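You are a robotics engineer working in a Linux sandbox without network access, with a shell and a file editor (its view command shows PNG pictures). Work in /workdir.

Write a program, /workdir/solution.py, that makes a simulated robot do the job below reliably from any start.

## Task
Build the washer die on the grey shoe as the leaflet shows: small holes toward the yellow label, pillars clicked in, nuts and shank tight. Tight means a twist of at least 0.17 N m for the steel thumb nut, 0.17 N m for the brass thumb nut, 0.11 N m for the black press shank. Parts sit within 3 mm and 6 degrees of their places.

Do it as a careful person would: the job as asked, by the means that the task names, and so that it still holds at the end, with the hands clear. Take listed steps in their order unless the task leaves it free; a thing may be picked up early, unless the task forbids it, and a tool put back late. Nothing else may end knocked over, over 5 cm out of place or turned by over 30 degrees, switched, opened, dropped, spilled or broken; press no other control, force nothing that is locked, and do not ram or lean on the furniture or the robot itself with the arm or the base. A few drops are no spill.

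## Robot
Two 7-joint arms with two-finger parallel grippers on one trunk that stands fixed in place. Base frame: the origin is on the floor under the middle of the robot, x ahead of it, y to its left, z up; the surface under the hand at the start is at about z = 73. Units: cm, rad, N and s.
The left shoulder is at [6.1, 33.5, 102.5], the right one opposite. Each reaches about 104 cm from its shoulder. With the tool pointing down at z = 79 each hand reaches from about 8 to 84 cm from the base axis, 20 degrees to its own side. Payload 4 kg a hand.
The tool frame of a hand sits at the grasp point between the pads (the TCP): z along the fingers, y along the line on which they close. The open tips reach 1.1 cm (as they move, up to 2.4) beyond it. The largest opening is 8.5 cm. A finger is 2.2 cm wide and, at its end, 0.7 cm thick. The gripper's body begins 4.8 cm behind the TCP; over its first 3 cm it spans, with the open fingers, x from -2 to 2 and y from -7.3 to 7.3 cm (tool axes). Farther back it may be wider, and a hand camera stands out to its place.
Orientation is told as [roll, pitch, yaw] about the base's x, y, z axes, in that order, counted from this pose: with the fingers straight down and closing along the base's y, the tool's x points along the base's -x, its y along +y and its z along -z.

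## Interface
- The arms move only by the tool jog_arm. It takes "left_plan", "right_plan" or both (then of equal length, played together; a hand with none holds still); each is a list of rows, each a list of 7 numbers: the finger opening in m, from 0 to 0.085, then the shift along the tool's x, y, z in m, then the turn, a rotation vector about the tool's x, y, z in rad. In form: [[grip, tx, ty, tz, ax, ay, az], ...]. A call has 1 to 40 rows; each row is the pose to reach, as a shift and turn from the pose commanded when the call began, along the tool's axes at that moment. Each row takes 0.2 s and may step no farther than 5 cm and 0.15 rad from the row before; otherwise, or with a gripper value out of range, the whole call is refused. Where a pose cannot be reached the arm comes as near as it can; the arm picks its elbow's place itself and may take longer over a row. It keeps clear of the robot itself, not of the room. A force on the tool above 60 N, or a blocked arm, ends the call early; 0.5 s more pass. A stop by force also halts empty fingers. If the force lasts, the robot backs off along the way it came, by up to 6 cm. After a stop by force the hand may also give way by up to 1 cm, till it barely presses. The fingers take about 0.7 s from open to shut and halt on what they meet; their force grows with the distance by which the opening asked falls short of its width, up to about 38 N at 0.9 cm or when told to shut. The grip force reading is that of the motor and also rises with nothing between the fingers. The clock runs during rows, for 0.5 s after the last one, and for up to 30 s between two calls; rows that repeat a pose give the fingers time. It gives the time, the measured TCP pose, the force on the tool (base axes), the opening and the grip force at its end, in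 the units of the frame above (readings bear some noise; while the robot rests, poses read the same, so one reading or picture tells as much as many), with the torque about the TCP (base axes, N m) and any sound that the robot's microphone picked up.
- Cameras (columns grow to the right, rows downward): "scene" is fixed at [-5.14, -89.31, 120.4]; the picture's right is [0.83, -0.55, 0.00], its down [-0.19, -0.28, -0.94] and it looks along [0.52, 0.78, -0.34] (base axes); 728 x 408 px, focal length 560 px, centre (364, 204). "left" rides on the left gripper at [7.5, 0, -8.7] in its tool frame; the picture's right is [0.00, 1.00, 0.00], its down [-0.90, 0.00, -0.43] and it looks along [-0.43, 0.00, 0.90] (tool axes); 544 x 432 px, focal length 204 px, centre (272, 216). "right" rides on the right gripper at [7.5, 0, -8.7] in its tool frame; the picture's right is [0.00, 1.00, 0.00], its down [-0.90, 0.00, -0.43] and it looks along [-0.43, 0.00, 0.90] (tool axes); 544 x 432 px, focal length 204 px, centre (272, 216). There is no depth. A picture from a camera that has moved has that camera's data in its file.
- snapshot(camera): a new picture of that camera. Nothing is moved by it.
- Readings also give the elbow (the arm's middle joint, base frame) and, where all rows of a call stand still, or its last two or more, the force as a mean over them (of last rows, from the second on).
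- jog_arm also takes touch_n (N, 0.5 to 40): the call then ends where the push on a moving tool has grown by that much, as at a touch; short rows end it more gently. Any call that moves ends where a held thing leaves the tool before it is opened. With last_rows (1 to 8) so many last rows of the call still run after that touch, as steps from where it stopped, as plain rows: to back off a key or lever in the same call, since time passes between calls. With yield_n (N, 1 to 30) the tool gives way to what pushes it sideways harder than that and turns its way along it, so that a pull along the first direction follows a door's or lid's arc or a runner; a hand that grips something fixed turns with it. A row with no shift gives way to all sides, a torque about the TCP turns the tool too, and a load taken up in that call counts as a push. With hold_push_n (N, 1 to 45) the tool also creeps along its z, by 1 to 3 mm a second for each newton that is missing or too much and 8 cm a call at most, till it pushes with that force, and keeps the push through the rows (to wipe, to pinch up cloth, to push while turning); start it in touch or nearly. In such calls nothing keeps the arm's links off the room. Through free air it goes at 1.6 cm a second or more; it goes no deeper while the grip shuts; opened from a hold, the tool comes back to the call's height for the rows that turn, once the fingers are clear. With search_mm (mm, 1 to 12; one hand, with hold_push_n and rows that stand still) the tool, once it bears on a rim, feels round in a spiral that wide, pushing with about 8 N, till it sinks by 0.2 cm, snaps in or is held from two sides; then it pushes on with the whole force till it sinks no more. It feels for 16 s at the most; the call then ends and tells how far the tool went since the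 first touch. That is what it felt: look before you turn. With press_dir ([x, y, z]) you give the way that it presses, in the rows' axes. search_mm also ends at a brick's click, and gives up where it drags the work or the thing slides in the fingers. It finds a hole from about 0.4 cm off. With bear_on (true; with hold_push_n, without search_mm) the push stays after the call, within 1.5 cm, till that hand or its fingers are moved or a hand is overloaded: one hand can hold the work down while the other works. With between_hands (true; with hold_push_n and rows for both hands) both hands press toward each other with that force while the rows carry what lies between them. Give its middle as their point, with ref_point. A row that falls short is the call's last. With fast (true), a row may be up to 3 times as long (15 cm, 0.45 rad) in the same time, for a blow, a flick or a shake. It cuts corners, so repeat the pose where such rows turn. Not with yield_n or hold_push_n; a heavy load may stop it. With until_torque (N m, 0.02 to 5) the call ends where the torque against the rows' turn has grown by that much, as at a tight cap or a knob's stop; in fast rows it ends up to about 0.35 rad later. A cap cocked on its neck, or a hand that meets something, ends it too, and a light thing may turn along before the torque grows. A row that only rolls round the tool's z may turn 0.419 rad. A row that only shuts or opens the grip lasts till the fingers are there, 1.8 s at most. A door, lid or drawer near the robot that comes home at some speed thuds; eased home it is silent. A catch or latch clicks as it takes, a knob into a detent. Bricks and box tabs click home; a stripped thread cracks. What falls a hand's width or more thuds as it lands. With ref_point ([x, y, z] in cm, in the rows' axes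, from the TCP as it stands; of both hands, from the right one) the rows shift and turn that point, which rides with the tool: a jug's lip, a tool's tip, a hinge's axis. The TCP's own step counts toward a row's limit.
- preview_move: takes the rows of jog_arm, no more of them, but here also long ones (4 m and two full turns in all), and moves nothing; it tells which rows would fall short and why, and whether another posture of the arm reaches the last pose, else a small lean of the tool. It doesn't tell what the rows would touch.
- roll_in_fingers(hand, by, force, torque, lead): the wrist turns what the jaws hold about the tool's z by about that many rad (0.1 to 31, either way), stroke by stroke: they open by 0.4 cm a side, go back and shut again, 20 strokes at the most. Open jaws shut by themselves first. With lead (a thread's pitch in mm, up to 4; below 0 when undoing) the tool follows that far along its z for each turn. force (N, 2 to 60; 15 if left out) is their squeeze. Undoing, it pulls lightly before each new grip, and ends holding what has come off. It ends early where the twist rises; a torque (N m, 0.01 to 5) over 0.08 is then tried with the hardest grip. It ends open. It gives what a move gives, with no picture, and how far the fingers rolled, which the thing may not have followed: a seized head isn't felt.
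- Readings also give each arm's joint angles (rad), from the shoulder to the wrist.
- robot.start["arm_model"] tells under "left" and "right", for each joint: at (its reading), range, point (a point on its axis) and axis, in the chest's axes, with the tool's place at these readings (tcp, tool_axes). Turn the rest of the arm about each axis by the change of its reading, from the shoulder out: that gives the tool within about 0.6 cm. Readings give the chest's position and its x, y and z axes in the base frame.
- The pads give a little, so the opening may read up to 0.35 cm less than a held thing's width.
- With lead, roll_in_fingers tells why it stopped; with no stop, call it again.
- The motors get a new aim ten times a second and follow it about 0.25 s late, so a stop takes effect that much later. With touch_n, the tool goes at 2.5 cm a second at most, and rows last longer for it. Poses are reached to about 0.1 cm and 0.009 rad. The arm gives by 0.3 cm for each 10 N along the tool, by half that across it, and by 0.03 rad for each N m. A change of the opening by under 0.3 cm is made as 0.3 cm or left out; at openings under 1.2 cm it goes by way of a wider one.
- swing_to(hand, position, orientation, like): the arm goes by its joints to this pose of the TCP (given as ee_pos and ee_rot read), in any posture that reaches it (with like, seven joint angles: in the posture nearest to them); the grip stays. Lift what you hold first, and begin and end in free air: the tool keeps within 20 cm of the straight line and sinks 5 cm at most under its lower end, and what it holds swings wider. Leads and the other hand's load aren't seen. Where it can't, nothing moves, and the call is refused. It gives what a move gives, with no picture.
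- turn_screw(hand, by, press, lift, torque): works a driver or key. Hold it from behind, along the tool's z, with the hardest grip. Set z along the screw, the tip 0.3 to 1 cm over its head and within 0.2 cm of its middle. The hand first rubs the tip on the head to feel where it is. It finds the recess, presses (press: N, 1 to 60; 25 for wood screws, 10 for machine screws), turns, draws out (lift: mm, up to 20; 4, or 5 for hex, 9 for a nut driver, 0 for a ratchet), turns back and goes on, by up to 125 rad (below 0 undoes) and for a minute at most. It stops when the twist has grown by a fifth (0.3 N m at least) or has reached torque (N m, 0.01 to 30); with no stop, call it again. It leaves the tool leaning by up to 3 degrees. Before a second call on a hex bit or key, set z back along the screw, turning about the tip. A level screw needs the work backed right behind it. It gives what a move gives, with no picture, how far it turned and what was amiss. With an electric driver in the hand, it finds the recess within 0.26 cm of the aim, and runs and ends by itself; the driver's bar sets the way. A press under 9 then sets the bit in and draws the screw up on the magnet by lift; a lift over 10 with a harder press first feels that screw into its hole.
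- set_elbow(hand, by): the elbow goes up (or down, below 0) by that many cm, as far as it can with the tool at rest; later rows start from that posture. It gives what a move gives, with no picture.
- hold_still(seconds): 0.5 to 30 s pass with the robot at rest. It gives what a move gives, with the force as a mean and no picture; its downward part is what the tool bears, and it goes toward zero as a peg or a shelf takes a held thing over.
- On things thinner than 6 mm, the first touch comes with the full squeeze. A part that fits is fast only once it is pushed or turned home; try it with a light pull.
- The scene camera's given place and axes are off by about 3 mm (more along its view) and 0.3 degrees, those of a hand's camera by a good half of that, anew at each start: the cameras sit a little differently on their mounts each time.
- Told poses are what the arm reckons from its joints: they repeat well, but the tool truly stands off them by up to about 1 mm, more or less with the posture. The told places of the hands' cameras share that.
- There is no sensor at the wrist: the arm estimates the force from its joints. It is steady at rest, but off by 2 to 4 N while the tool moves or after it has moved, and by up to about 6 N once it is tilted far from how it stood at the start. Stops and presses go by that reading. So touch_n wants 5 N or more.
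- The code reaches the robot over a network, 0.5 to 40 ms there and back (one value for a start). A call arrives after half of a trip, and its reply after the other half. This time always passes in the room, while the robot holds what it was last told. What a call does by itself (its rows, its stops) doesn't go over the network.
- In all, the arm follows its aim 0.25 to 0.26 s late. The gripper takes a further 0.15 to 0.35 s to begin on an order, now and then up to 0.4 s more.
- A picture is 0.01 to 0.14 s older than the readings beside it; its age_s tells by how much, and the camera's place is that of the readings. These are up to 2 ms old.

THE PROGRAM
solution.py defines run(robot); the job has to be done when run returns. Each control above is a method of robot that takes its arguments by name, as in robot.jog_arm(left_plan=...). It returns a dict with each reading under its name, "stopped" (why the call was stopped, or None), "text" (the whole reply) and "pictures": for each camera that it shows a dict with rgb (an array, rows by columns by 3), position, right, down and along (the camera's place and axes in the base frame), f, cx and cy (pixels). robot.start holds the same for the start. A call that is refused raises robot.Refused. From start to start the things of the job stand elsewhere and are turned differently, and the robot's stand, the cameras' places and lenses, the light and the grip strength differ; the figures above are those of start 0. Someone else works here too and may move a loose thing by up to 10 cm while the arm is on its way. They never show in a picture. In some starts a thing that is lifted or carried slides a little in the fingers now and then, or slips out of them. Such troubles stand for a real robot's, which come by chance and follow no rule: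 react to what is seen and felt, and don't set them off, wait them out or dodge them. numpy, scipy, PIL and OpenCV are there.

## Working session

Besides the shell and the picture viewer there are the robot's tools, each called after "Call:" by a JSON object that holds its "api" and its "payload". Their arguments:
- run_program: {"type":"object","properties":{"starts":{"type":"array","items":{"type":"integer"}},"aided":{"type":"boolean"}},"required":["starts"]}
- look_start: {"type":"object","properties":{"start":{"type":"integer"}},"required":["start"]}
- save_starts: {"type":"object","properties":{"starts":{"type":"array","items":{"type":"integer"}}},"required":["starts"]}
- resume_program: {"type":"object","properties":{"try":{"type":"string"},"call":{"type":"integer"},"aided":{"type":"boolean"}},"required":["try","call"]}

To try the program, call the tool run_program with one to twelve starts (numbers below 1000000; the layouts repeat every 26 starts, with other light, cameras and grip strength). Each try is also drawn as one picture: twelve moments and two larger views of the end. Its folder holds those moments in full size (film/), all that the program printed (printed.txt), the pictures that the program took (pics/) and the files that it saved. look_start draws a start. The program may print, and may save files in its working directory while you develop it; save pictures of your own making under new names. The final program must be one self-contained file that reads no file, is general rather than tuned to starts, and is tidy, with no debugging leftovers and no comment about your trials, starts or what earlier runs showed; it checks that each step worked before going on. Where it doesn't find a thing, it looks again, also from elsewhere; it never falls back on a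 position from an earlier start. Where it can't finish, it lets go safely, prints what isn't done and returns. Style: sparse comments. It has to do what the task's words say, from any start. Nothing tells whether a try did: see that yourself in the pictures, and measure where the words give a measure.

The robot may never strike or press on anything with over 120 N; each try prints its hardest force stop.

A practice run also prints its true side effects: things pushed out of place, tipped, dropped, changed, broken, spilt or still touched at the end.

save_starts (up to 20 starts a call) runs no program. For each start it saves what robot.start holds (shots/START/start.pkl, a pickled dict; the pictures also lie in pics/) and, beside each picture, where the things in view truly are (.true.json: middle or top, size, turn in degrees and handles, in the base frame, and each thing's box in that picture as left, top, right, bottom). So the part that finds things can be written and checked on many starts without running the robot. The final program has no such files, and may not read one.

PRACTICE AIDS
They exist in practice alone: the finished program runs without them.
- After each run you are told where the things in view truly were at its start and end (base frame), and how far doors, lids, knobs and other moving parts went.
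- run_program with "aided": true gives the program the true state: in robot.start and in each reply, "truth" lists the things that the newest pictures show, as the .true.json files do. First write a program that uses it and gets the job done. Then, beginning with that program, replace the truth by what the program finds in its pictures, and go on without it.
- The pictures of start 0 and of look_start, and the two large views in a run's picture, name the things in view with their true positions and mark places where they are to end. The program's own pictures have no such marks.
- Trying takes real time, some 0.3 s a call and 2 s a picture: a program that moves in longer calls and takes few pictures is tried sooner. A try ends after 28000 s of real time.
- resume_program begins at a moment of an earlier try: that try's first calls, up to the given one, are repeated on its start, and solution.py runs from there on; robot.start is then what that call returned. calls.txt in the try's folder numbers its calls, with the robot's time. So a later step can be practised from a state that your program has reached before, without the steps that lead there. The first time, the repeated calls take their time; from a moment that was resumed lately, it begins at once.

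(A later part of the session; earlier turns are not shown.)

View /workdir/v/a.png

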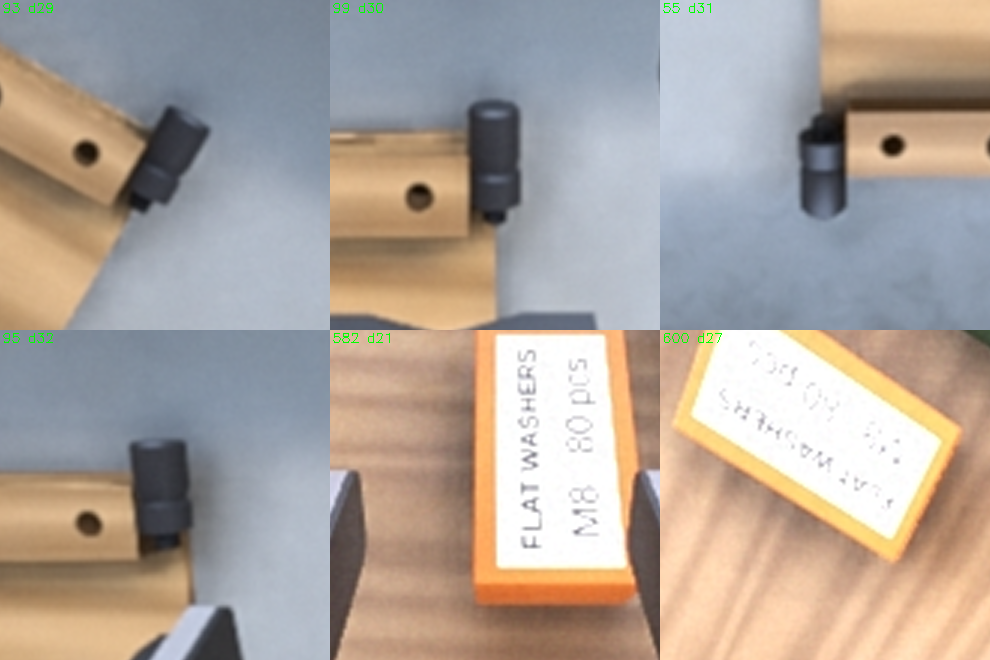

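```bash
cd /workdir && cat src/a_head.py src/b_solid.py src/c_view.py src/d_arm.py
```

```text
"""Builds the washer die on the grey shoe.

Things are found by fitting the edges of solid models to hand-camera pictures.
Units are cm, rad and N, in the base frame unless a name says otherwise.
"""
import collections
import contextlib
import copy
import dataclasses
import functools
import itertools
import re

import cv2
import numpy as np
from scipy import ndimage
from scipy.spatial.transform import Rotation

PI = np.pi
UP = np.array([0.0, 0.0, 1.0])
TABLE = 73.0


def vec(*v):
    return np.array(v, float)


def unit(v):
    return v / (np.linalg.norm(v, axis=-1, keepdims=True) + 1e-12)


def wrap(a):
    return (a + PI) % (2 * PI) - PI


def turn(v):
    return Rotation.from_rotvec(v).as_matrix()


def rot_z(a):
    c, s = np.cos(a), np.sin(a)
    return np.array([[c, -s, 0], [s, c, 0], [0, 0, 1.0]])


def rot_y(a):
    c, s = np.cos(a), np.sin(a)
    return np.array([[c, 0, s], [0, 1.0, 0], [-s, 0, c]])


# ---------------------------------------------------------------- solid models

class Solid:
    """Boxes (x0, x1, y0, y1, z0, z1) and upright rods less bores (x, y, r, z0, z1)."""

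    def __init__(self, boxes=(), rods=(), bores=(), pitch=0.25, outline=False, coiled=False):
        self.boxes = np.array(boxes, float).reshape(-1, 6)
        self.rods = np.array(rods, float).reshape(-1, 5)
        self.bores = np.array(bores, float).reshape(-1, 5)
        self.pitch, self.outline, self.coiled = pitch, outline, coiled
        points, tangents = [], []
        for x, y, r, z0, z1 in np.vstack([self.rods, self.bores]):
            a = np.linspace(0, 2 * PI, max(12, int(2 * PI * round(r, 1) / pitch)), endpoint=False)
            chamfer = z1 - z0 < 0.25
            for z in (z1 if z0 else z0,) if chamfer else (z0, z1):
                points.append(np.c_[x + r * np.cos(a), y + r * np.sin(a), z + 0 * a])
                tangents.append(np.c_[-np.sin(a), np.cos(a), 0 * a])
        for box in self.boxes.reshape(-1, 3, 2):
            for k in range(3):
                n = max(1, int(round(box[k, 1] - box[k, 0]) / (2 * pitch)))
                for u, v in itertools.product(box[k - 1], box[k - 2]):
                    p = np.zeros((n, 3))
                    p[:, k] = box[k, 0] + (np.arange(n) + 0.5) / n * (box[k, 1] - box[k, 0])
                    p[:, k - 1], p[:, k - 2] = u, v
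                    points.append(p)
                    tangents.append(np.tile(np.eye(3)[k], (n, 1)))
        self.points, self.tangents = np.vstack(points), np.vstack(tangents)
        self.middle = (self.points.min(0) + self.points.max(0)) / 2
        self.radius = np.linalg.norm(self.points - self.middle, axis=1).max()
        inner = np.random.default_rng(0).uniform(self.points.min(0), self.points.max(0), (600, 3))
        self.core = inner[np.argsort(self.distance(inner) > -0.1, kind='stable')[:60]]
        self.lumps = [np.array(list(itertools.product(box[:2], box[2:4], (z, min(z + 2.3, box[5])))))
                      for box in self.boxes for z in np.arange(box[4], box[5], 2.3)]
        ring = np.array([rot_z(a)[0] for a in np.arange(16) * PI / 8])
        self.lumps += [np.vstack([(x, y, z) + r * ring for z in (z0, z1)]) for x, y, r, z0, z1 in self.rods]

    def distance(self, p, hollow=True):
        """Signed distance of points from the surface."""
        def combine(*parts):
            outside = np.sqrt(sum(np.maximum(q, 0) ** 2 for q in parts))
            return outside + np.minimum(np.maximum.reduce(parts), 0)

        def rod(cx, cy, r, z0, z1):
            return combine(np.hypot(x - cx, y - cy) - r, np.maximum(z0 - z, z - z1))

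        x, y, z = p[..., 0], p[..., 1], p[..., 2]
        d = np.full(x.shape, 1e3)
        for x0, x1, y0, y1, z0, z1 in self.boxes:
            d = np.minimum(d, combine(np.maximum(x0 - x, x - x1), np.maximum(y0 - y, y - y1),
                                      np.maximum(z0 - z, z - z1)))
        for r in self.rods:
            d = np.minimum(d, rod(*r))
        if hollow:
            for cx, cy, r, z0, z1 in self.bores:
                d = np.maximum(d, -rod(cx, cy, r, z0 - 0.1, z1 + 0.1))
        return d

    def all_edges(self, eye):
        points, tangents = [self.points], [self.tangents]
        for x, y, r, z0, z1 in self.rods:
            d = np.hypot(eye[0] - x, eye[1] - y)
            a, b = np.arctan2(eye[1] - y, eye[0] - x), np.arccos(min(1.0, r / max(d, 1e-6)))
            slant = d / np.hypot(d, eye[2] - z1)
            n = int(round(z1 - z0, 1) * round(slant, 1) / self.pitch)
            z = z0 + (np.arange(n) + 0.5) / max(n, 1) * (z1 - z0)
            for t in (a - b, a + b):
                points.append(np.c_[x + r * np.cos(t) + 0 * z, y + r * np.sin(t) + 0 * z, z])
                tangents.append(np.tile(UP, (n, 1)))
        return np.vstack(points), np.vstack(tangents)

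    def hides(self, p, eye):
        steps = vec(0.12, 0.25, 0.45, 0.7, 1.0, 1.4, 1.9, 2.5, 3.2, 4.2)
        way = unit(eye - p)
        if self.distance(p).min() < 1:
            return self.distance(p[:, None] + way[:, None] * steps[:, None]).min(1) < -0.02
        for _ in range(12):
            gap = np.maximum(self.distance(p), 0)
            p = p + way * np.minimum(gap, 20)[:, None]
        return gap < 0.1

    def edges(self, eye):
        """Points and tangents of the edges that are seen from a place in the model's frame."""
        p, t = self.all_edges(eye)
        if self.outline:
            line = p[:, None] + unit(eye - p)[:, None] * vec(-2, -1, -0.4, 0.4, 1, 2)[:, None]
            seen = self.distance(line, False).min(1) > -0.04
        else:
            seen = ~self.hides(p, eye)
        return p[seen], t[seen]


# ---------------------------------------------------------------- pictures

EDGE_FLOOR = 2.8


def edge_directions(image, floor):
    """Per pixel the doubled angle of the colour gradient, as a vector that saturates at length 1."""
    gx, gy = (cv2.Sobel(image, cv2.CV_32F, *d, scale=0.125) for d in ((1, 0), (0, 1)))
    mean = np.full((1, 3), 1 / 3, np.float32)
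    xx, yy, xy = (cv2.transform(g, mean) for g in (gx * gx, gy * gy, gx * gy))
    total = xx + yy + np.float32(floor ** 2)
    return cv2.merge([(xx - yy) / total, 2 * xy / total])


class View:
    """A picture with its camera; mount holds the camera's corrections (shift, turn)."""

    def __init__(self, picture, mount, blind=None):
        self.rgb = np.asarray(picture['rgb'])
        self.told_eye = np.array(picture['position'], float)
        axes = np.array([picture[k] for k in ('right', 'down', 'along')], float).T
        self.told_axes = Rotation.from_matrix(axes).as_matrix()
        self.f = picture['f']
        self.centre = vec(picture['cx'], picture['cy']) - 0.5
        self.mount = mount
        self.usable = np.zeros(self.rgb.shape[:2], np.uint8)
        self.usable[3:-3, 3:-3] = 1
        if blind is not None:
            self.usable[blind] = 0
        self.image = cv2.GaussianBlur(self.rgb.astype(np.float32), (0, 0), 0.6)
        pixels = self.image[4:240:8, 4::8].reshape(-1, 3) + 4
        colourful = pixels.max(1) / pixels.min(1)
        self.grey = np.median(pixels[colourful <= np.percentile(colourful, 70)], axis=0)
        self.known = np.zeros_like(self.usable)
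        self.layers = {}
        self.update()

    def layer(self, coiled=False):
        """The picture and its edge directions; for coils, its yellowness with the gaps closed."""
        if coiled not in self.layers:
            image = self.image
            if coiled:
                g, b = (self.image[..., k] / self.grey[k] for k in (1, 2))
                yellow = cv2.morphologyEx(200 * (g - b) / (g + b + 0.6), cv2.MORPH_CLOSE,
                                          cv2.getStructuringElement(cv2.MORPH_ELLIPSE, (7, 7)))
                image = cv2.merge([cv2.GaussianBlur(yellow, (0, 0), 1)] * 3)
            self.layers[coiled] = image, edge_directions(image, EDGE_FLOOR)
        return self.layers[coiled]

    def update(self):
        self.eye = self.told_eye + self.told_axes @ self.mount[:3]
        self.axes = self.told_axes @ turn(self.mount[3:])

    def project(self, p):
        c = (p - self.eye) @ self.axes
        return self.centre + self.f * c[..., :2] / np.maximum(c[..., 2:], 0.5)

    def shows(self, p):
        return sample(self.usable, self.project(p), cv2.INTER_NEAREST) > 0

    def edge_offsets(self, p, t, reach, coiled=False):
        """Looks across model edges: image normals, offsets to the picture's edges, strengths."""
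        uv = self.project(p)
        along = unit(self.project(p + 0.02 * t) - uv)
        normal = np.c_[-along[:, 1], along[:, 0]]
        s = np.arange(-reach - 1, reach + 1.01, 0.5)
        line = uv[:, None] + normal[:, None] * s[:, None]
        image = self.layer(coiled)[0]
        colours = sum(sample(image, line + k * along[:, None]) for k in (-1.0, 0.0, 1.0)) / 3
        slope = np.sqrt(((colours[:, 2:] - colours[:, :-2]) ** 2).mean(-1))
        s, mid = s[2:-2], slope[:, 1:-1]
        peak = (mid >= slope[:, :-2]) & (mid > slope[:, 2:])
        worth = peak * mid / (mid + 12) * np.exp(-0.5 * (s / (0.7 * reach)) ** 2)
        k = worth.argmax(1)
        rows = np.arange(len(p))
        a, b, c = slope[rows, k], slope[rows, k + 1], slope[rows, k + 2]
        offset = s[k] + 0.25 * np.clip((a - c) / (a - 2 * b + c - 1e-6), -1, 1)
        return normal, offset, peak[rows, k] * b * b / (b * b + 25)


def sample(image, uv, mode=cv2.INTER_LINEAR):
    flat = np.ascontiguousarray(uv, np.float32).reshape(-1, 2)
    n = len(flat)
    padded = np.zeros((n // 1024 + 1, 1024, 2), np.float32)
    padded.reshape(-1, 2)[:n] = flat
    out = cv2.remap(image, padded, None, mode)
    return out.reshape((-1,) + image.shape[2:])[:n].reshape(uv.shape[:-1] + image.shape[2:])


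# ---------------------------------------------------------------- arms

DOWN = np.diag([-1.0, 1.0, -1.0])
CAMERA = vec(7.5, 0, -8.7)
OPEN = 8.5


def tool_axes(yaw, lean=0.0):
    """Fingers down, leaning toward the heading yaw by lean; the camera trails the heading."""
    return rot_z(yaw) @ rot_y(-lean) @ DOWN


def tip_length(width):
    return float(np.interp(width, [0, 1.2, 2.4, 4, 5.4, 7, 8.5], [2.4, 2.43, 2.38, 2.25, 2.01, 1.62, 1.08]))


class Kinematics:
    def __init__(self, start, side):
        model = start['arm_model'][side]
        chest, axes = np.array(start['chest position'], float), np.array(start['chest axes'], float).T
        self.at, self.range = np.array(model['at']), np.array(model['range'])
        self.points = np.array(model['point']) @ axes.T + chest
        self.axes = unit(np.array(model['axis']) @ axes.T)
        self.tcp = axes @ np.array(model['tcp']) + chest
        self.tool = Rotation.from_matrix(axes @ np.array(model['tool_axes']).T).as_matrix()
        self.sign = 1 if side == 'left' else -1
        tcp, self.upright_tool, points, axes = self.forward(np.zeros(7))
        self.senses = np.sign(axes.sum(1))
        self.shoulder = vec(*points[0, :2], points[1, 2])
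        self.upper, self.fore, self.wrist = np.diff([*points[[1, 3, 5], 2], tcp[2]])

    def forward(self, q):
        R, t, points, axes = np.eye(3), np.zeros(3), [], []
        for r, p, a in zip(turn(self.axes * (q - self.at)[:, None]), self.points, self.axes):
            points.append(R @ p + t)
            axes.append(R @ a)
            t, R = t + R @ (p - r @ p), R @ r
        return R @ self.tcp + t, R @ self.tool, np.array(points), np.array(axes)

    def polish(self, q, p, R):
        for _ in range(4):
            tcp, tool, points, axes = self.forward(q)
            J = np.vstack([np.cross(axes, tcp - points).T / 30, axes.T])
            error = np.r_[(p - tcp) / 30, Rotation.from_matrix(R @ tool.T).as_rotvec()]
            q = q + J.T @ np.linalg.solve(J @ J.T + 1e-4 * np.eye(6), error)
        return q

    def within(self, q):
        return bool(np.all((q > self.range[:, 0] + 0.05) & (q < self.range[:, 1] - 0.05)))

    def reaches(self, p, R):
        return 30 < np.linalg.norm(p - self.wrist * R[:, 2] - self.shoulder) < 71.3

    def posture(self, p, R, near=None):
        """The most comfortable joint angles for a pose and their cost; None if out of reach."""
        line = p - self.wrist * R[:, 2] - self.shoulder
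        d = np.linalg.norm(line)
        if not self.reaches(p, R):
            return None, np.inf
        line = line / d
        foot = (self.upper ** 2 - self.fore ** 2 + d * d) / (2 * d)
        up = unit(UP - line * line[2])
        out = np.cross(up, line) * self.sign
        best = None, np.inf
        for swivel in (0.4, 0.1, 0.7, 1.0, -0.2, 1.3):
            elbow = foot * line + np.sqrt(self.upper ** 2 - foot ** 2) * (np.cos(swivel) * up + np.sin(swivel) * out)
            angles, frame = [], np.eye(3)
            for link in (elbow, d * line - elbow, R[:, 2]):
                x, y, z = unit(link) @ frame
                angles += [np.arctan2(y, x), np.arccos(np.clip(z, -1, 1))]
                frame = frame @ rot_z(angles[-2]) @ rot_y(angles[-1])
            rest = frame.T @ R @ self.upright_tool.T
            angles = np.array(angles + [np.arctan2(rest[1, 0], rest[0, 0])])
            for flip in (0, 1):
                q = wrap((angles + flip * vec(0, 0, 0, 0, PI, -2 * angles[5], PI)) * self.senses)
                room = np.minimum(q - self.range[:, 0], self.range[:, 1] - q)
                if room.min() < 0.12 or abs(q[5]) < 0.25 or q[1] < 0.12 or elbow[2] < -5:
                    continue
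                cost = (swivel - 0.4) ** 2 + (np.maximum(0.5 - room, 0) ** 2).sum() * 6
                cost += max(0, d - 68) * 0.15 + max(0, abs(q[4]) - 1.6) + max(0, 0.5 - abs(q[5]))
                if near is not None:
                    cost += 0.05 * np.abs(q - near).sum()
                if cost < best[1]:
                    best = q, cost
            if best[1] < 0.05:
                break
        return best


class Trouble(Exception):
    """A step went wrong in a way that a new attempt may mend."""


class Lost(Trouble):
    """A part is not where it was thought to be."""

    def __init__(self, why, kind, near):
        super().__init__(f'the {kind.name} {why}')
        self.kind, self.near = kind, near


class Stuck(Exception):
    """The job cannot go on."""


class Arm:
    """One arm. aim and aim_axes follow the commanded pose, pos and axes the measured one."""

    GIVE = 0.085  # cm for each N

    def __init__(self, robot, side):
        self.robot, self.side = robot, side
        self.kin = Kinematics(robot.start, side)
        self.mount = np.zeros(6)
        self.grip, self.load, self.clicks = OPEN, None, 0
        self.read(robot.start)
        self.aim, self.aim_axes = self.pos.copy(), self.axes.copy()

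    def read(self, reply):
        def get(key):
            return np.array(reply[f'{self.side}_{key}'], float)
        self.pos, self.joints, self.width = get('ee_pos'), get('joint angles'), float(get('width'))
        self.axes = Rotation.from_euler('xyz', get('ee_rot')).as_matrix() @ DOWN
        self.stopped, self.text = reply['stopped'], reply['text']
        self.extra = get('force'), get('ft_torque'), float(get('finger_force')), reply['time']  #DBG

    def call(self, name, p, R, **args):
        """Makes a call that is meant to end at a pose."""
        before = self.pos
        try:
            self.read(getattr(self.robot, name)(**args))
        except self.robot.Refused as refusal:
            log('refused', refusal)  #DBG
            raise Trouble(f'the {self.side} arm cannot go there: {refusal}') from None
        trace(self, name, args)  #DBG
        self.clicks += 'snap' in self.text or 'click' in self.text
        way = unit(p - self.aim)
        self.aim, self.aim_axes = p, R
        if self.stopped:
            self.aim = p + way * ((self.pos - p) @ way)
            self.catch_up(0.4)
        if self.load and self.width < self.load.width - 0.6:
            kind, self.load = self.load.kind, None
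            raise Lost('slipped out', kind, (before + self.pos) / 2)

    def catch_up(self, slack=0.2):
        """In free air the measured pose tells where the commanded one is."""
        self.aim = np.where(np.abs(self.pos - self.aim) > slack, self.pos, self.aim)
        if np.abs(self.axes - self.aim_axes).max() > 0.03:
            self.aim_axes = self.axes

    def follow(self, poses, **options):
        """Runs one row for each pose; True if nothing stopped it."""
        rows = [[self.grip / 100, *((p - self.aim) @ self.aim_axes / 100).tolist(),
                 *Rotation.from_matrix(self.aim_axes.T @ R).as_rotvec().tolist()] for p, R in poses]
        self.call('jog_arm', *poses[-1], **{self.side + '_plan': rows}, **options)
        return not self.stopped

    def move(self, p=None, R=None, grip=None, step=2.0, rest=0, **options):
        p = self.aim if p is None else np.array(p, float)
        R = self.aim_axes if R is None else R
        self.grip = self.grip if grip is None else float(np.clip(grip, 0, OPEN))
        shift, spin = p - self.aim, Rotation.from_matrix(R @ self.aim_axes.T).as_rotvec()
        n = int(min(40 - rest, np.ceil(max(np.linalg.norm(shift) / step, np.linalg.norm(spin) / 0.1, 0.1))))
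        shares = [k / n for k in range(1, n + 1)] + [1] * rest
        return self.follow([(self.aim + s * shift, turn(s * spin) @ self.aim_axes) for s in shares], **options)

    def lift(self, by, step=2.0):
        self.move(vec(*self.aim[:2], self.pos[2] + by), step=step)
        self.catch_up()

    def lower(self, z, step=0.25, force=6):
        """Goes down to a height; False if it meets something, felt twice at the same place."""
        last = None
        for _ in range(5):
            if self.move(vec(*self.aim[:2], z), step=step, touch_n=force) or self.pos[2] < z + 0.08:
                return True
            if last is not None and self.pos[2] > last - 0.15:
                break
            last = self.pos[2]
        return False

    def ease(self):
        """Stops pushing on whatever holds the tool off its aim."""
        off = self.pos - self.aim
        if np.abs(off).max() > 0.13:
            self.move(self.pos - np.clip(off, -0.06, 0.06), step=0.3)

    def fingers(self, width):
        self.move(grip=width, rest=1)

    def swing(self, p, R, q, splits=2):
        """Goes by the joints; a long or refused way is taken in halves."""
        if not splits or np.abs(q - self.joints).max() < 2.6:
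            try:
                rpy = Rotation.from_matrix(R @ DOWN).as_euler('xyz')
                self.call('swing_to', p, R, hand=self.side, position=p.tolist(), orientation=rpy.tolist(),
                          like=q.tolist())
            except Trouble as trouble:
                if not splits or isinstance(trouble, Lost):
                    raise
            else:
                self.catch_up(0.3)
                if np.linalg.norm(self.pos - p) > 1.0:
                    raise Trouble(f'the {self.side} arm was stopped on its way')
                return
        half = (self.joints + q) / 2
        self.swing(*self.kin.forward(half)[:2], half, splits - 1)
        self.swing(p, R, q, splits - 1)

    def legs(self, p0, q0, p1, R1, q1, depth=3):
        """Splits a swing into as many legs as keep the tool near the straight line."""
        tcp, tool = self.kin.forward((q0 + q1) / 2)[:2]
        middle = (p0 + p1) / 2
        off = tcp - middle
        if depth == 0 or (-0.8 < off[2] < 3 and np.linalg.norm(off) < 6):
            return [(p1, R1, q1)]
        q = self.kin.polish((q0 + q1) / 2, middle, tool)
        if np.linalg.norm(self.kin.forward(q)[0] - middle) > 0.3 or not self.kin.within(q):
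            return [(p1, R1, q1)]
        return self.legs(p0, q0, middle, tool, q, depth - 1) + self.legs(middle, q, p1, R1, q1, depth - 1)

    def press(self, force, more=0.0):
        """Presses down with a force, and then by so many N more; ends just off the work."""
        self.move(rest=7, hold_push_n=force, press_dir=(-UP @ self.aim_axes).tolist())
        self.aim = vec(*self.aim[:2], self.pos[2] - self.GIVE * force)
        if more:
            self.move(self.aim - UP * self.GIVE * more, step=0.15, rest=3)
        self.lift(1.0, 1.0)

    def roll(self, by, **options):
        """Turns what is between the fingers; gives how far they rolled."""
        self.call('roll_in_fingers', self.aim, self.aim_axes, hand=self.side, by=by, **options)
        self.grip, self.aim, self.aim_axes = self.width, self.pos, self.axes
        told = re.search(r'fingers rolled: (-?[\d.]+)', self.text)
        return abs(float(told.group(1))) if told else 0.0

    def look(self):
        reply = self.robot.snapshot(camera=self.side)
        picture = reply['pictures'][self.side]
        rows, columns = np.indices(np.shape(picture['rgb'])[:2])
        fingers = (rows > 240) & (np.abs(columns - picture['cx']) > 8 * self.width - 1)
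        view = View(picture, self.mount, fingers | (rows > 345))
        note_view(self, view, reply)  #DBG
        return view
```

```bash
cd /workdir && cat src/e_kinds.py src/f_fit.py src/g_find.py
```

```text
# ---------------------------------------------------------------- the things

class Kind:
    """hold: height over the foot at which the finger tips take the part; slant: how far the hand may lean in fitting it."""

    def __init__(self, name, solid, colour, count=1, hold=0.2, slant=0.0, two_ended=False):
        self.name, self.solid, self.colour, self.count = name, solid, colour, count
        self.hold, self.slant, self.two_ended = hold, slant, two_ended
        self.round = len(solid.boxes) == 0
        self.side_solid = Solid(rods=solid.rods, pitch=0.2, outline=True) if self.round else solid
        self.height = solid.rods[:, 4].max() if self.round else solid.boxes[0, 5]


def turned(*steps, bore=0):
    """A turned part from (radius, top) steps."""
    tops = [0] + [top for _, top in steps]
    rods = [(0, 0, r, z0, z1) for (r, z1), z0 in zip(steps, tops)]
    return Solid(rods=rods, bores=[(0, 0, bore, 0, tops[-1])] if bore else (), pitch=0.2)


def plate(length, thick, holes, rods=()):
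    return Solid([(-length / 2, length / 2, -2.7, 2.7, 0, thick)], rods, [(*h, 0, thick) for h in holes])


def pair(x, *rest):
    return [(x, 0, *rest), (-x, 0, *rest)]


# Ranges of lightness, yellowness and redness.
COLOURS = {'grey': ((-0.65, 2), (-0.25, 0.22), (-0.08, 0.1)), 'black': ((-4, -0.45), (-0.25, 0.25), (-0.08, 0.1)),
           'brass': ((-2, 2), (0.35, 2), (-0.06, 0.12)), 'yellow': ((-2, 2), (0.6, 2), (-0.5, -0.1)),
           'gold': ((-2, 2), (0.35, 2), (-0.2, 0.15)),
           'red': ((-2, 2), (0, 2), (0.4, 2)), 'green': ((-2, 2), (-0.25, 0.4), (-1, -0.25)),
           'blue': ((-2, 2), (-2, -0.35), (-0.4, 0.1)), 'any': ((-9, 9),) * 3}
STUD_X, PILLAR_X, LARGE_Y, SMALL_Y = 4.0, 8.0, 0.9, -1.4
RACK_Y, RACK_FLOOR, RACK_TOP = 8.82, 0.9, 2.7

SHOE = Kind('shoe', Solid([(-10.5, 10.5, -4.5, 4.5, 0, 2.2), (10.5, 12.85, -1.15, 1.15, 0, 0.5),
                           (-12.85, -10.5, -1.15, 1.15, 0, 0.5)],
                          pair(STUD_X, 0.39, 2.2, 5.2) + pair(11.7, 0.45, 0.5, 1.0),
                          pair(PILLAR_X, 0.85, 0.6, 2.2)), 'grey')
BOARD = Kind('board', Solid([(-13.5, 13.5, -11, 11, 0, 0.9), (-12.15, 12.15, 7.06, 10.58, 0.9, RACK_TOP)],
                            [(x, 2.55, 0.73, 0.9, RACK_TOP) for x in (-10, -4)],
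                            [(x, RACK_Y, r, 0.9, RACK_TOP) for x, r in
                             ((-10.5, 0.85), (-5.5, 0.85), (-0.5, 0.62), (4.5, 0.93), (10, 0.62))], 0.35), 'any')
LEAFLET = Kind('leaflet', Solid([(0, 0.15, -21.1, 21.1, 0, 29.7)], pitch=0.5), 'any')
LEAFLET_LEAN = 0.48
LEAFLET.solid.lumps.append(np.array(list(itertools.product((13, 19.5), (-21.1, 21.1), (0, 24)))) @ rot_y(LEAFLET_LEAN))
DIE = Kind('die plate', plate(10.4, 1.2, pair(STUD_X, 0.44) + [(0, LARGE_Y, 1.28), (0, SMALL_Y, 0.85)]), 'grey')
STRIPPER = Kind('stripper plate',
                plate(10.4, 1.0, pair(STUD_X, 0.44) + [(0, LARGE_Y, 0.98), (0, SMALL_Y, 0.49)]), 'blue')
SPACER = Kind('spacer plate',
              plate(10.4, 0.8, pair(STUD_X, 0.44) + [(0, LARGE_Y, 1.3), (0, -1.46, 0.85)]), 'green', hold=0.16)
HOLDER = Kind('punch plate', plate(20, 1.2, pair(PILLAR_X, 1.19) + [(0, LARGE_Y, 0.93), (0, SMALL_Y, 0.63)],
                                   pair(STUD_X, 0.39, 1.2, 4.2)), 'grey')
TOP = Kind('top plate', plate(20, 1.2, pair(PILLAR_X, 1.19) + pair(STUD_X, 0.44) + [(0, 0, 0.62)]), 'red')
LARGE_RING = Kind('large die ring', turned((1.25, 1.2), bore=0.89), 'black', 1, 0.55, two_ended=True)
SMALL_RING = Kind('small die ring', turned((0.8, 1.2), bore=0.4), 'black', 1, 0.55, two_ended=True)
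STEEL_NUT = Kind('steel thumb nut', turned((1.2, 1.4), bore=0.44), 'grey', 2, 0.45, two_ended=True)
BRASS_NUT = Kind('brass thumb nut', turned((1.2, 1.4), bore=0.44), 'gold', 2, 0.5, two_ended=True)
PILLAR = Kind('guide pillar', turned((0.6, 0.2), (0.8, 9.8), (0.6, 10)), 'any', 2, 6.5, 0.8, True)
SPRING = Kind('die spring', turned((1.27, 4.0), bore=0.92), 'yellow', 2, 2.1, 0.55, True)
SPRING.side_solid = Solid(rods=[(0, 0, 1.22, 0.1, 3.9)], pitch=0.2, outline=True, coiled=True)
BUSH = Kind('guide bush', turned((1.48, 0.6), (1.14, 3.93), bore=0.85), 'brass', 2, 1.6, 0.55)
LARGE_PUNCH = Kind('large punch', turned((0.9, 4.1), (1.2, 4.87)), 'grey', 1, 3.9, 0.3)
SMALL_PUNCH = Kind('small punch', turned((0.4, 2.0), (0.6, 4.1), (0.75, 4.87)), 'grey', 1, 3.9, 0.8)
SHANK = Kind('press shank', turned((0.52, 0.92), (1.2, 5.05)), 'black', 1, 3.0)

PLATES = (DIE, STRIPPER, SPACER, HOLDER, TOP)
ROUNDS = (LARGE_RING, SMALL_RING, STEEL_NUT, BRASS_NUT, SPRING, BUSH, LARGE_PUNCH, SMALL_PUNCH, SHANK, PILLAR)


class Thing:
    """A kind at a pose: R holds its axes as columns, t is the middle of its foot."""

    def __init__(self, kind, R, t):
        self.kind, self.R, self.t = kind, np.array(R), np.array(t, float)
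        self.solid = kind.solid if abs(R[2, 2]) > 0.7 else kind.side_solid
        self.score, self.fitted = 0.0, False

    def world(self, p):
        return p @ self.R.T + self.t

    def local(self, p):
        return (p - self.t) @ self.R

    def distance(self, p, hollow=True):
        return self.solid.distance(self.local(p), hollow)

    def copy(self, kind=None):
        return Thing(kind or self.kind, self.R, self.t)

    def spun(self, angle):
        return Thing(self.kind, self.R @ rot_z(angle), self.t)

    def reversed(self):
        return Thing(self.kind, self.R @ rot_y(PI), self.world(UP * self.kind.height))

    def righted(self, share):
        """The thing with that share of its tilt taken away."""
        R = turn(unit(np.cross(self.R[:, 2], UP)) * self.tilt * share) @ self.R
        return Thing(self.kind, R, self.middle - R @ self.solid.middle)

    def carried(self, before, after):
        """The thing as it goes along when another one moves from before to after."""
        return Thing(self.kind, after.R @ before.R.T @ self.R, after.world(before.local(self.t)))

    @property
    def middle(self):
        return self.world(self.solid.middle)

    @property
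    def yaw(self):
        return np.arctan2(self.R[1, 0], self.R[0, 0])

    @property
    def tilt(self):
        return np.arccos(np.clip(self.R[2, 2], -1, 1))

    @property
    def level(self):
        return abs(self.R[2, 2]) > 0.998

    def __repr__(self):  #DBG
        return f'<{self.kind.name} {self.middle.round(2)} tilt {np.degrees(self.tilt):.0f} yaw {np.degrees(self.yaw):.1f} s {self.score:.2f}>'  #DBG


# ---------------------------------------------------------------- fitting

def nearest_views(views, p, count):
    seeing = [v for v in views if v.shows(p[None])[0]]
    return sorted(seeing, key=lambda v: np.linalg.norm(v.eye - p))[:count]


def seen_edges(thing, view, others=()):
    p, t = thing.solid.edges(thing.local(view.eye))
    p, t = thing.world(p), t @ thing.R.T
    keep = view.shows(p)
    way = unit(view.eye - thing.middle)
    for other in others:
        off = other.middle - thing.middle
        apart = np.linalg.norm(off - way * max(0, off @ way))
        if other is not thing and keep.any() and apart < thing.solid.radius + other.solid.radius:
            keep[keep] = ~other.solid.hides(other.local(p[keep]), other.local(view.eye))
    return p[keep], t[keep]


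def edge_rows(view, p, t, reach, coiled=False):
    """Per edge point: the change of its picture offset per cm of shift, the offset, the weight."""
    normal, offset, strength = view.edge_offsets(p, t, reach, coiled)
    c = (p - view.eye) @ view.axes
    rate = np.c_[normal, -(normal * c[:, :2]).sum(1) / c[:, 2]] * view.f / c[:, 2:]
    return rate @ view.axes.T, offset, strength


def robust_step(J, r, w, prior, moved, scale):
    step = np.zeros(J.shape[1])
    for _ in range(4):
        weights = w / (1 + ((r - J @ step) / scale) ** 2)
        step = np.linalg.solve(J.T @ (J * weights[:, None]) + np.diag(prior ** -2.0),
                               J.T @ (weights * r) - moved / prior ** 2)
    return step


def fit(thing, views, others=(), reaches=(3, 2, 1.5), shift=(1, 1, 0), spin=(0, 0, 1), frame=np.eye(3)):
    """Moves the thing onto the pictures' edges; shift and spin say how freely, in frame's axes."""
    prior, moved = np.r_[shift, spin] + 1e-5, np.zeros(6)
    for reach in reaches:
        middle, rows = thing.middle, []
        for view in views:
            p, t = seen_edges(thing, view, others)
            if len(p) > 3:
                rate, offset, strength = edge_rows(view, p, t, reach, thing.solid.coiled)
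                rows.append(np.c_[rate @ frame, np.cross(p - middle, rate) @ frame, offset, strength])
        if not rows:
            break
        rows = np.vstack(rows)
        step = robust_step(rows[:, :6], rows[:, 6], rows[:, 7], prior, moved, 0.3 * reach)
        moved += step
        thing.R = turn(frame @ step[3:]) @ thing.R
        thing.t = middle + frame @ step[:3] - thing.R @ thing.solid.middle
    return thing


def edge_match(view, p, t, coiled=False):
    """Per point: its place in the picture, its direction there, and from -1 to 1 how an edge runs along."""
    uv = view.project(p)
    d = view.project(p + 0.02 * t) - uv
    x, y = unit(d).T
    field = sample(view.layer(coiled)[1], uv)
    return uv, d, field[:, 0] * (y * y - x * x) - field[:, 1] * 2 * x * y


def agreement(thing, views, others=()):
    """From 0 to 1: how much of the thing's outline, on all its sides, lies on the pictures' edges."""
    total, count = np.zeros(4), np.zeros(4)
    heading = np.arctan2(thing.R[1, 2], thing.R[0, 2]) if thing.kind.round and thing.tilt % PI > 1 else thing.yaw
    for view in views:
        p, t = seen_edges(thing, view, others)
        if len(p) > 3:
            uv, d, match = edge_match(view, p, t, thing.solid.coiled)
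            known = sample(view.known, uv, cv2.INTER_NEAREST)
            x, y, _ = (np.cross(t, unit(p - view.eye)) @ rot_z(heading)).T
            out = (p - thing.middle) @ rot_z(heading)
            side = np.where(abs(x) > abs(y), out[:, 0] > 0, 2 + (out[:, 1] > 0))
            length = np.hypot(*d.T)
            total += np.bincount(side, match * length * (1 - known), 4)
            count += np.bincount(side, length * (1 - 0.7 * known), 4)
    if not count.any():
        return 0.0
    mean = total.sum() / count.sum()
    spare = 0.05 * count.sum()
    return 0.6 * mean + 0.4 * ((total + spare * mean) / (count + spare)).min()


def tint(points, views):
    """Lightness, yellowness and redness at these points, as logarithms over the pictures' grey."""
    seen = [np.log((sample(v.image, v.project(points[v.shows(points)])) + 4) / v.grey) for v in views]
    r, g, b = np.vstack(seen + [np.zeros((1, 3))]).T
    yellow = (r + g) / 2 - b
    return np.median([(r + g + b) / 3, yellow, r - g - 0.36 * yellow], axis=1)


def likeness(thing, views, others=()):
    low, high = np.array(COLOURS[thing.kind.colour]).T
    seen = tint(thing.world(thing.solid.core), views)
    off = (seen - np.clip(seen, low, high)) / (0.4, 0.2, 0.06)
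    return agreement(thing, views, others) * np.exp(-0.5 * off @ off)


def calibrate(things, views, mounts):
    """Fits the cameras' mounts together with things that lie flat on the table."""
    n = 3 * len(things)
    prior = np.r_[np.ones(n), np.tile([0.25, 0.25, 0.3, 0.004, 0.004, 0.004], len(mounts))]
    for reach in (8, 8, 6, 5, 4, 3, 2.5, 2, 1.5):
        blocks = []
        for view, (i, thing) in itertools.product(views, enumerate(things)):
            if np.linalg.norm(view.eye - thing.middle) > 40:
                continue
            p, t = seen_edges(thing, view)
            if len(p) < 10:
                continue
            rate, offset, strength = edge_rows(view, p, t, reach)
            block = np.zeros((len(p), len(prior) + 2))
            block[:, 3 * i:3 * i + 3] = np.c_[rate[:, :2], np.cross(p - thing.t, rate)[:, 2]]
            k = n + 6 * [m is view.mount for m in mounts].index(True)
            block[:, k:k + 6] = -np.c_[rate @ view.told_axes, np.cross(p - view.eye, rate) @ view.axes]
            block[:, -2:] = np.c_[offset, strength * 0.2]
            blocks.append(block)
        rows = np.vstack(blocks)
        step = robust_step(rows[:, :-2], rows[:, -2], rows[:, -1], prior, np.r_[np.zeros(n), np.ravel(mounts)],
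                           0.3 * reach)
        for thing, (x, y, a) in zip(things, step[:n].reshape(-1, 3)):
            thing.t, thing.R = thing.t + (x, y, 0), rot_z(a) @ thing.R
        for mount, change in zip(mounts, step[n:].reshape(-1, 6)):
            mount += change
        for view in views:
            view.update()


# ---------------------------------------------------------------- finding

CELL = 0.125
PLANE_STEP = 0.9


class Relief:
    """The height of the given things over the table, on a grid."""

    LOW = vec(5, -85)

    def __init__(self, things):
        grid = np.full((1360, 880), TABLE, np.float32)
        lumps = [thing.world(lump) for thing in things for lump in thing.solid.lumps]
        for p in sorted(lumps, key=lambda p: p[:, 2].max()):
            outline = cv2.convexHull(np.round((p[:, :2] - self.LOW) / CELL * 16).astype(np.int32))
            cv2.fillConvexPoly(grid, outline, max(TABLE, p[:, 2].max()), shift=4)
        self.grids = {0: grid}

    def at(self, p, margin=0.0):
        """The greatest height within the margin of each point."""
        n = int(round(margin / CELL))
        if n not in self.grids:
            self.grids[n] = cv2.dilate(self.grids[0], cv2.getStructuringElement(cv2.MORPH_ELLIPSE, (2 * n + 1,) * 2))
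        i = np.clip(np.round((p[..., :2] - self.LOW) / CELL).astype(int), 0, (879, 1359))
        return self.grids[n][i[..., 1], i[..., 0]]


class Plan:
    """The pictures' edges, laid together on level planes over a rectangle of the table."""

    def __init__(self, views, low, high):
        self.views, self.low = views, np.array(low, float)
        self.size = np.ceil((np.array(high) - low) / CELL / 2).astype(int) * 2
        self.places = self.low + CELL * np.stack(np.meshgrid(*map(np.arange, self.size)), -1)
        self.explain([])

    def explain(self, things):
        """Leaves out the edges of things that are known, and the room that they take."""
        self.planes = {}
        for view in self.views:
            view.known[:] = 0
            for thing in things:
                if np.linalg.norm(view.eye - thing.middle) < 45 + thing.solid.radius:
                    p, t = seen_edges(thing, view)
                    ends = view.project(p[:, None] + t[:, None] * vec(-1, 1)[:, None] * thing.solid.pitch * 0.8)
                    cv2.polylines(view.known, list(np.round(ends).astype(np.int32)), False, 1, 2)
        self.relief = Relief([t for t in things if not t.kind.round and t.kind is not LEAFLET])
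        self.ground = self.relief.at(self.places)
        self.free = Relief(things).at(self.places) < self.ground + 0.3

    def plane(self, level, coiled):
        """The edge directions on the plane that many steps over the table."""
        if (level, coiled) not in self.planes:
            z = TABLE + 0.35 + level * PLANE_STEP
            total = np.zeros((*self.size[::-1], 2), np.float32)
            weight = np.full(self.size[::-1], 0.03, np.float32)
            for v in self.views:
                h = v.eye[2] - z
                i0, i1 = (np.clip((v.eye[:2] + s * h - self.low) / CELL, 0, self.size).astype(int) for s in (-1, 1))
                if (i1 - i0).min() < 4:
                    continue
                corner = vec(*(self.low + i0 * CELL), z) - v.eye
                K = np.array([[v.f, 0, v.centre[0]], [0, v.f, v.centre[1]], [0, 0, 1]])
                H = K @ v.axes.T @ np.c_[[CELL, 0, 0], [0, CELL, 0], corner]
                image, mask = (cv2.warpPerspective(a, H, (i1 - i0).tolist(), flags=mode | cv2.WARP_INVERSE_MAP)
                               for a, mode in ((v.layer(coiled)[0], cv2.INTER_LINEAR),
                                               (v.usable * (2 - v.known), cv2.INTER_NEAREST)))
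                x, y = (corner[k] + np.arange(i1[k] - i0[k]) * CELL for k in (0, 1))
                w = np.outer(np.exp(-2.5 * (y / h) ** 2), np.exp(-2.5 * (x / h) ** 2)).astype(np.float32)
                window = np.s_[i0[1]:i1[1], i0[0]:i1[0]]
                field = edge_directions(image, EDGE_FLOOR * min(1.0, CELL * v.f / h))
                total[window] += field * (w * (mask == 2))[..., None]
                weight[window] += w * mask * np.float32(0.5)
            self.planes[level, coiled] = total / weight[..., None]
        return self.planes[level, coiled]

    def field(self, height, coiled):
        """The edge directions at a height over whatever is known to lie there."""
        levels = np.round((self.ground + height - TABLE - 0.35) / PLANE_STEP).astype(int)
        field = np.zeros((*levels.shape, 2), np.float32)
        for level in np.unique(levels[self.free]):
            here = self.free & (levels == level)
            field[here] = self.plane(level, coiled)[here]
        return field

    def matches(self, kind, attitudes, count):
        """The best places for a kind's outline as seen from above."""
        solid, up = Thing(kind, attitudes[0], UP).solid, attitudes[0][2]
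        scale = 1 if solid.radius < 2 or len(attitudes) == 1 else 2
        cell = CELL * scale
        heights = (solid.points - solid.middle) @ up
        level = heights.max() * abs(up[2]) if kind.round else heights.min() + kind.height * (kind is not LEAFLET)
        field = self.field(level - heights.min(), solid.coiled)
        field = cv2.split(cv2.resize(field, None, fx=1 / scale, fy=1 / scale, interpolation=cv2.INTER_AREA))
        points, tangents = solid.edges(solid.middle + 500 * up)
        near = np.abs((points - solid.middle) @ up - level) < (0.7 if abs(up[2]) < 0.5 else 0.25)
        points, tangents = points[near] - solid.middle, tangents[near]
        share = np.full(len(points), 1 / ((tangents @ attitudes[0].T)[:, :2] ** 2).sum())
        if solid.outline:
            # A straight edge that runs on past both ends is no such part.
            side, step = tangents[:, 2] > 0.5, UP * (kind.height + 0.5)
            points = np.vstack([points, points[side] + step, points[side] - step])
            tangents = np.vstack([tangents, tangents[side], tangents[side]])
            share = np.r_[share, -0.4 * share[side], -0.4 * share[side]]
        half = int(np.linalg.norm(points, axis=1).max() / cell) + 3
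        best = np.zeros(field[0].shape, np.float32)
        which = np.zeros(best.shape, int)
        for n, R in enumerate(attitudes):
            p, t = points @ R.T, tangents @ R.T
            weights = np.c_[t[:, 1] ** 2 - t[:, 0] ** 2, -2 * t[:, 0] * t[:, 1]] * share[:, None]
            kernel = np.zeros((2 * half + 1, 2 * half + 1, 2), np.float32)
            i = np.round(p[:, :2] / cell).astype(int) + half
            np.add.at(kernel, (i[:, 1], i[:, 0]), weights)
            kernel = cv2.split(cv2.GaussianBlur(kernel, (0, 0), 0.5))
            score = sum(cv2.filter2D(f, -1, k, borderType=cv2.BORDER_CONSTANT) for f, k in zip(field, kernel))
            which[score > best] = n
            best = np.maximum(best, score)
        ground = self.ground[::scale, ::scale]
        best *= self.free[::scale, ::scale]
        peaks = np.argwhere((best == ndimage.maximum_filter(best, int(2.0 / cell))) & (best > 0.08))
        found = []
        for j, i in sorted(peaks, key=lambda k: -best[k[0], k[1]])[:count]:
            R = attitudes[which[j, i]]
            middle = vec(*(self.low + (vec(i, j) + (scale - 1) / 4) * cell), ground[j, i] - heights.min())
            found.append(Thing(kind, R, middle - R @ solid.middle))
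        return found


def flat(step, span=PI):
    return [rot_z(a) for a in np.arange(0, span - 1e-6, np.radians(step))]


def lying(kind):
    return [R @ rot_y(PI / 2) for R in flat(12, PI if kind.two_ended else 2 * PI)]
```

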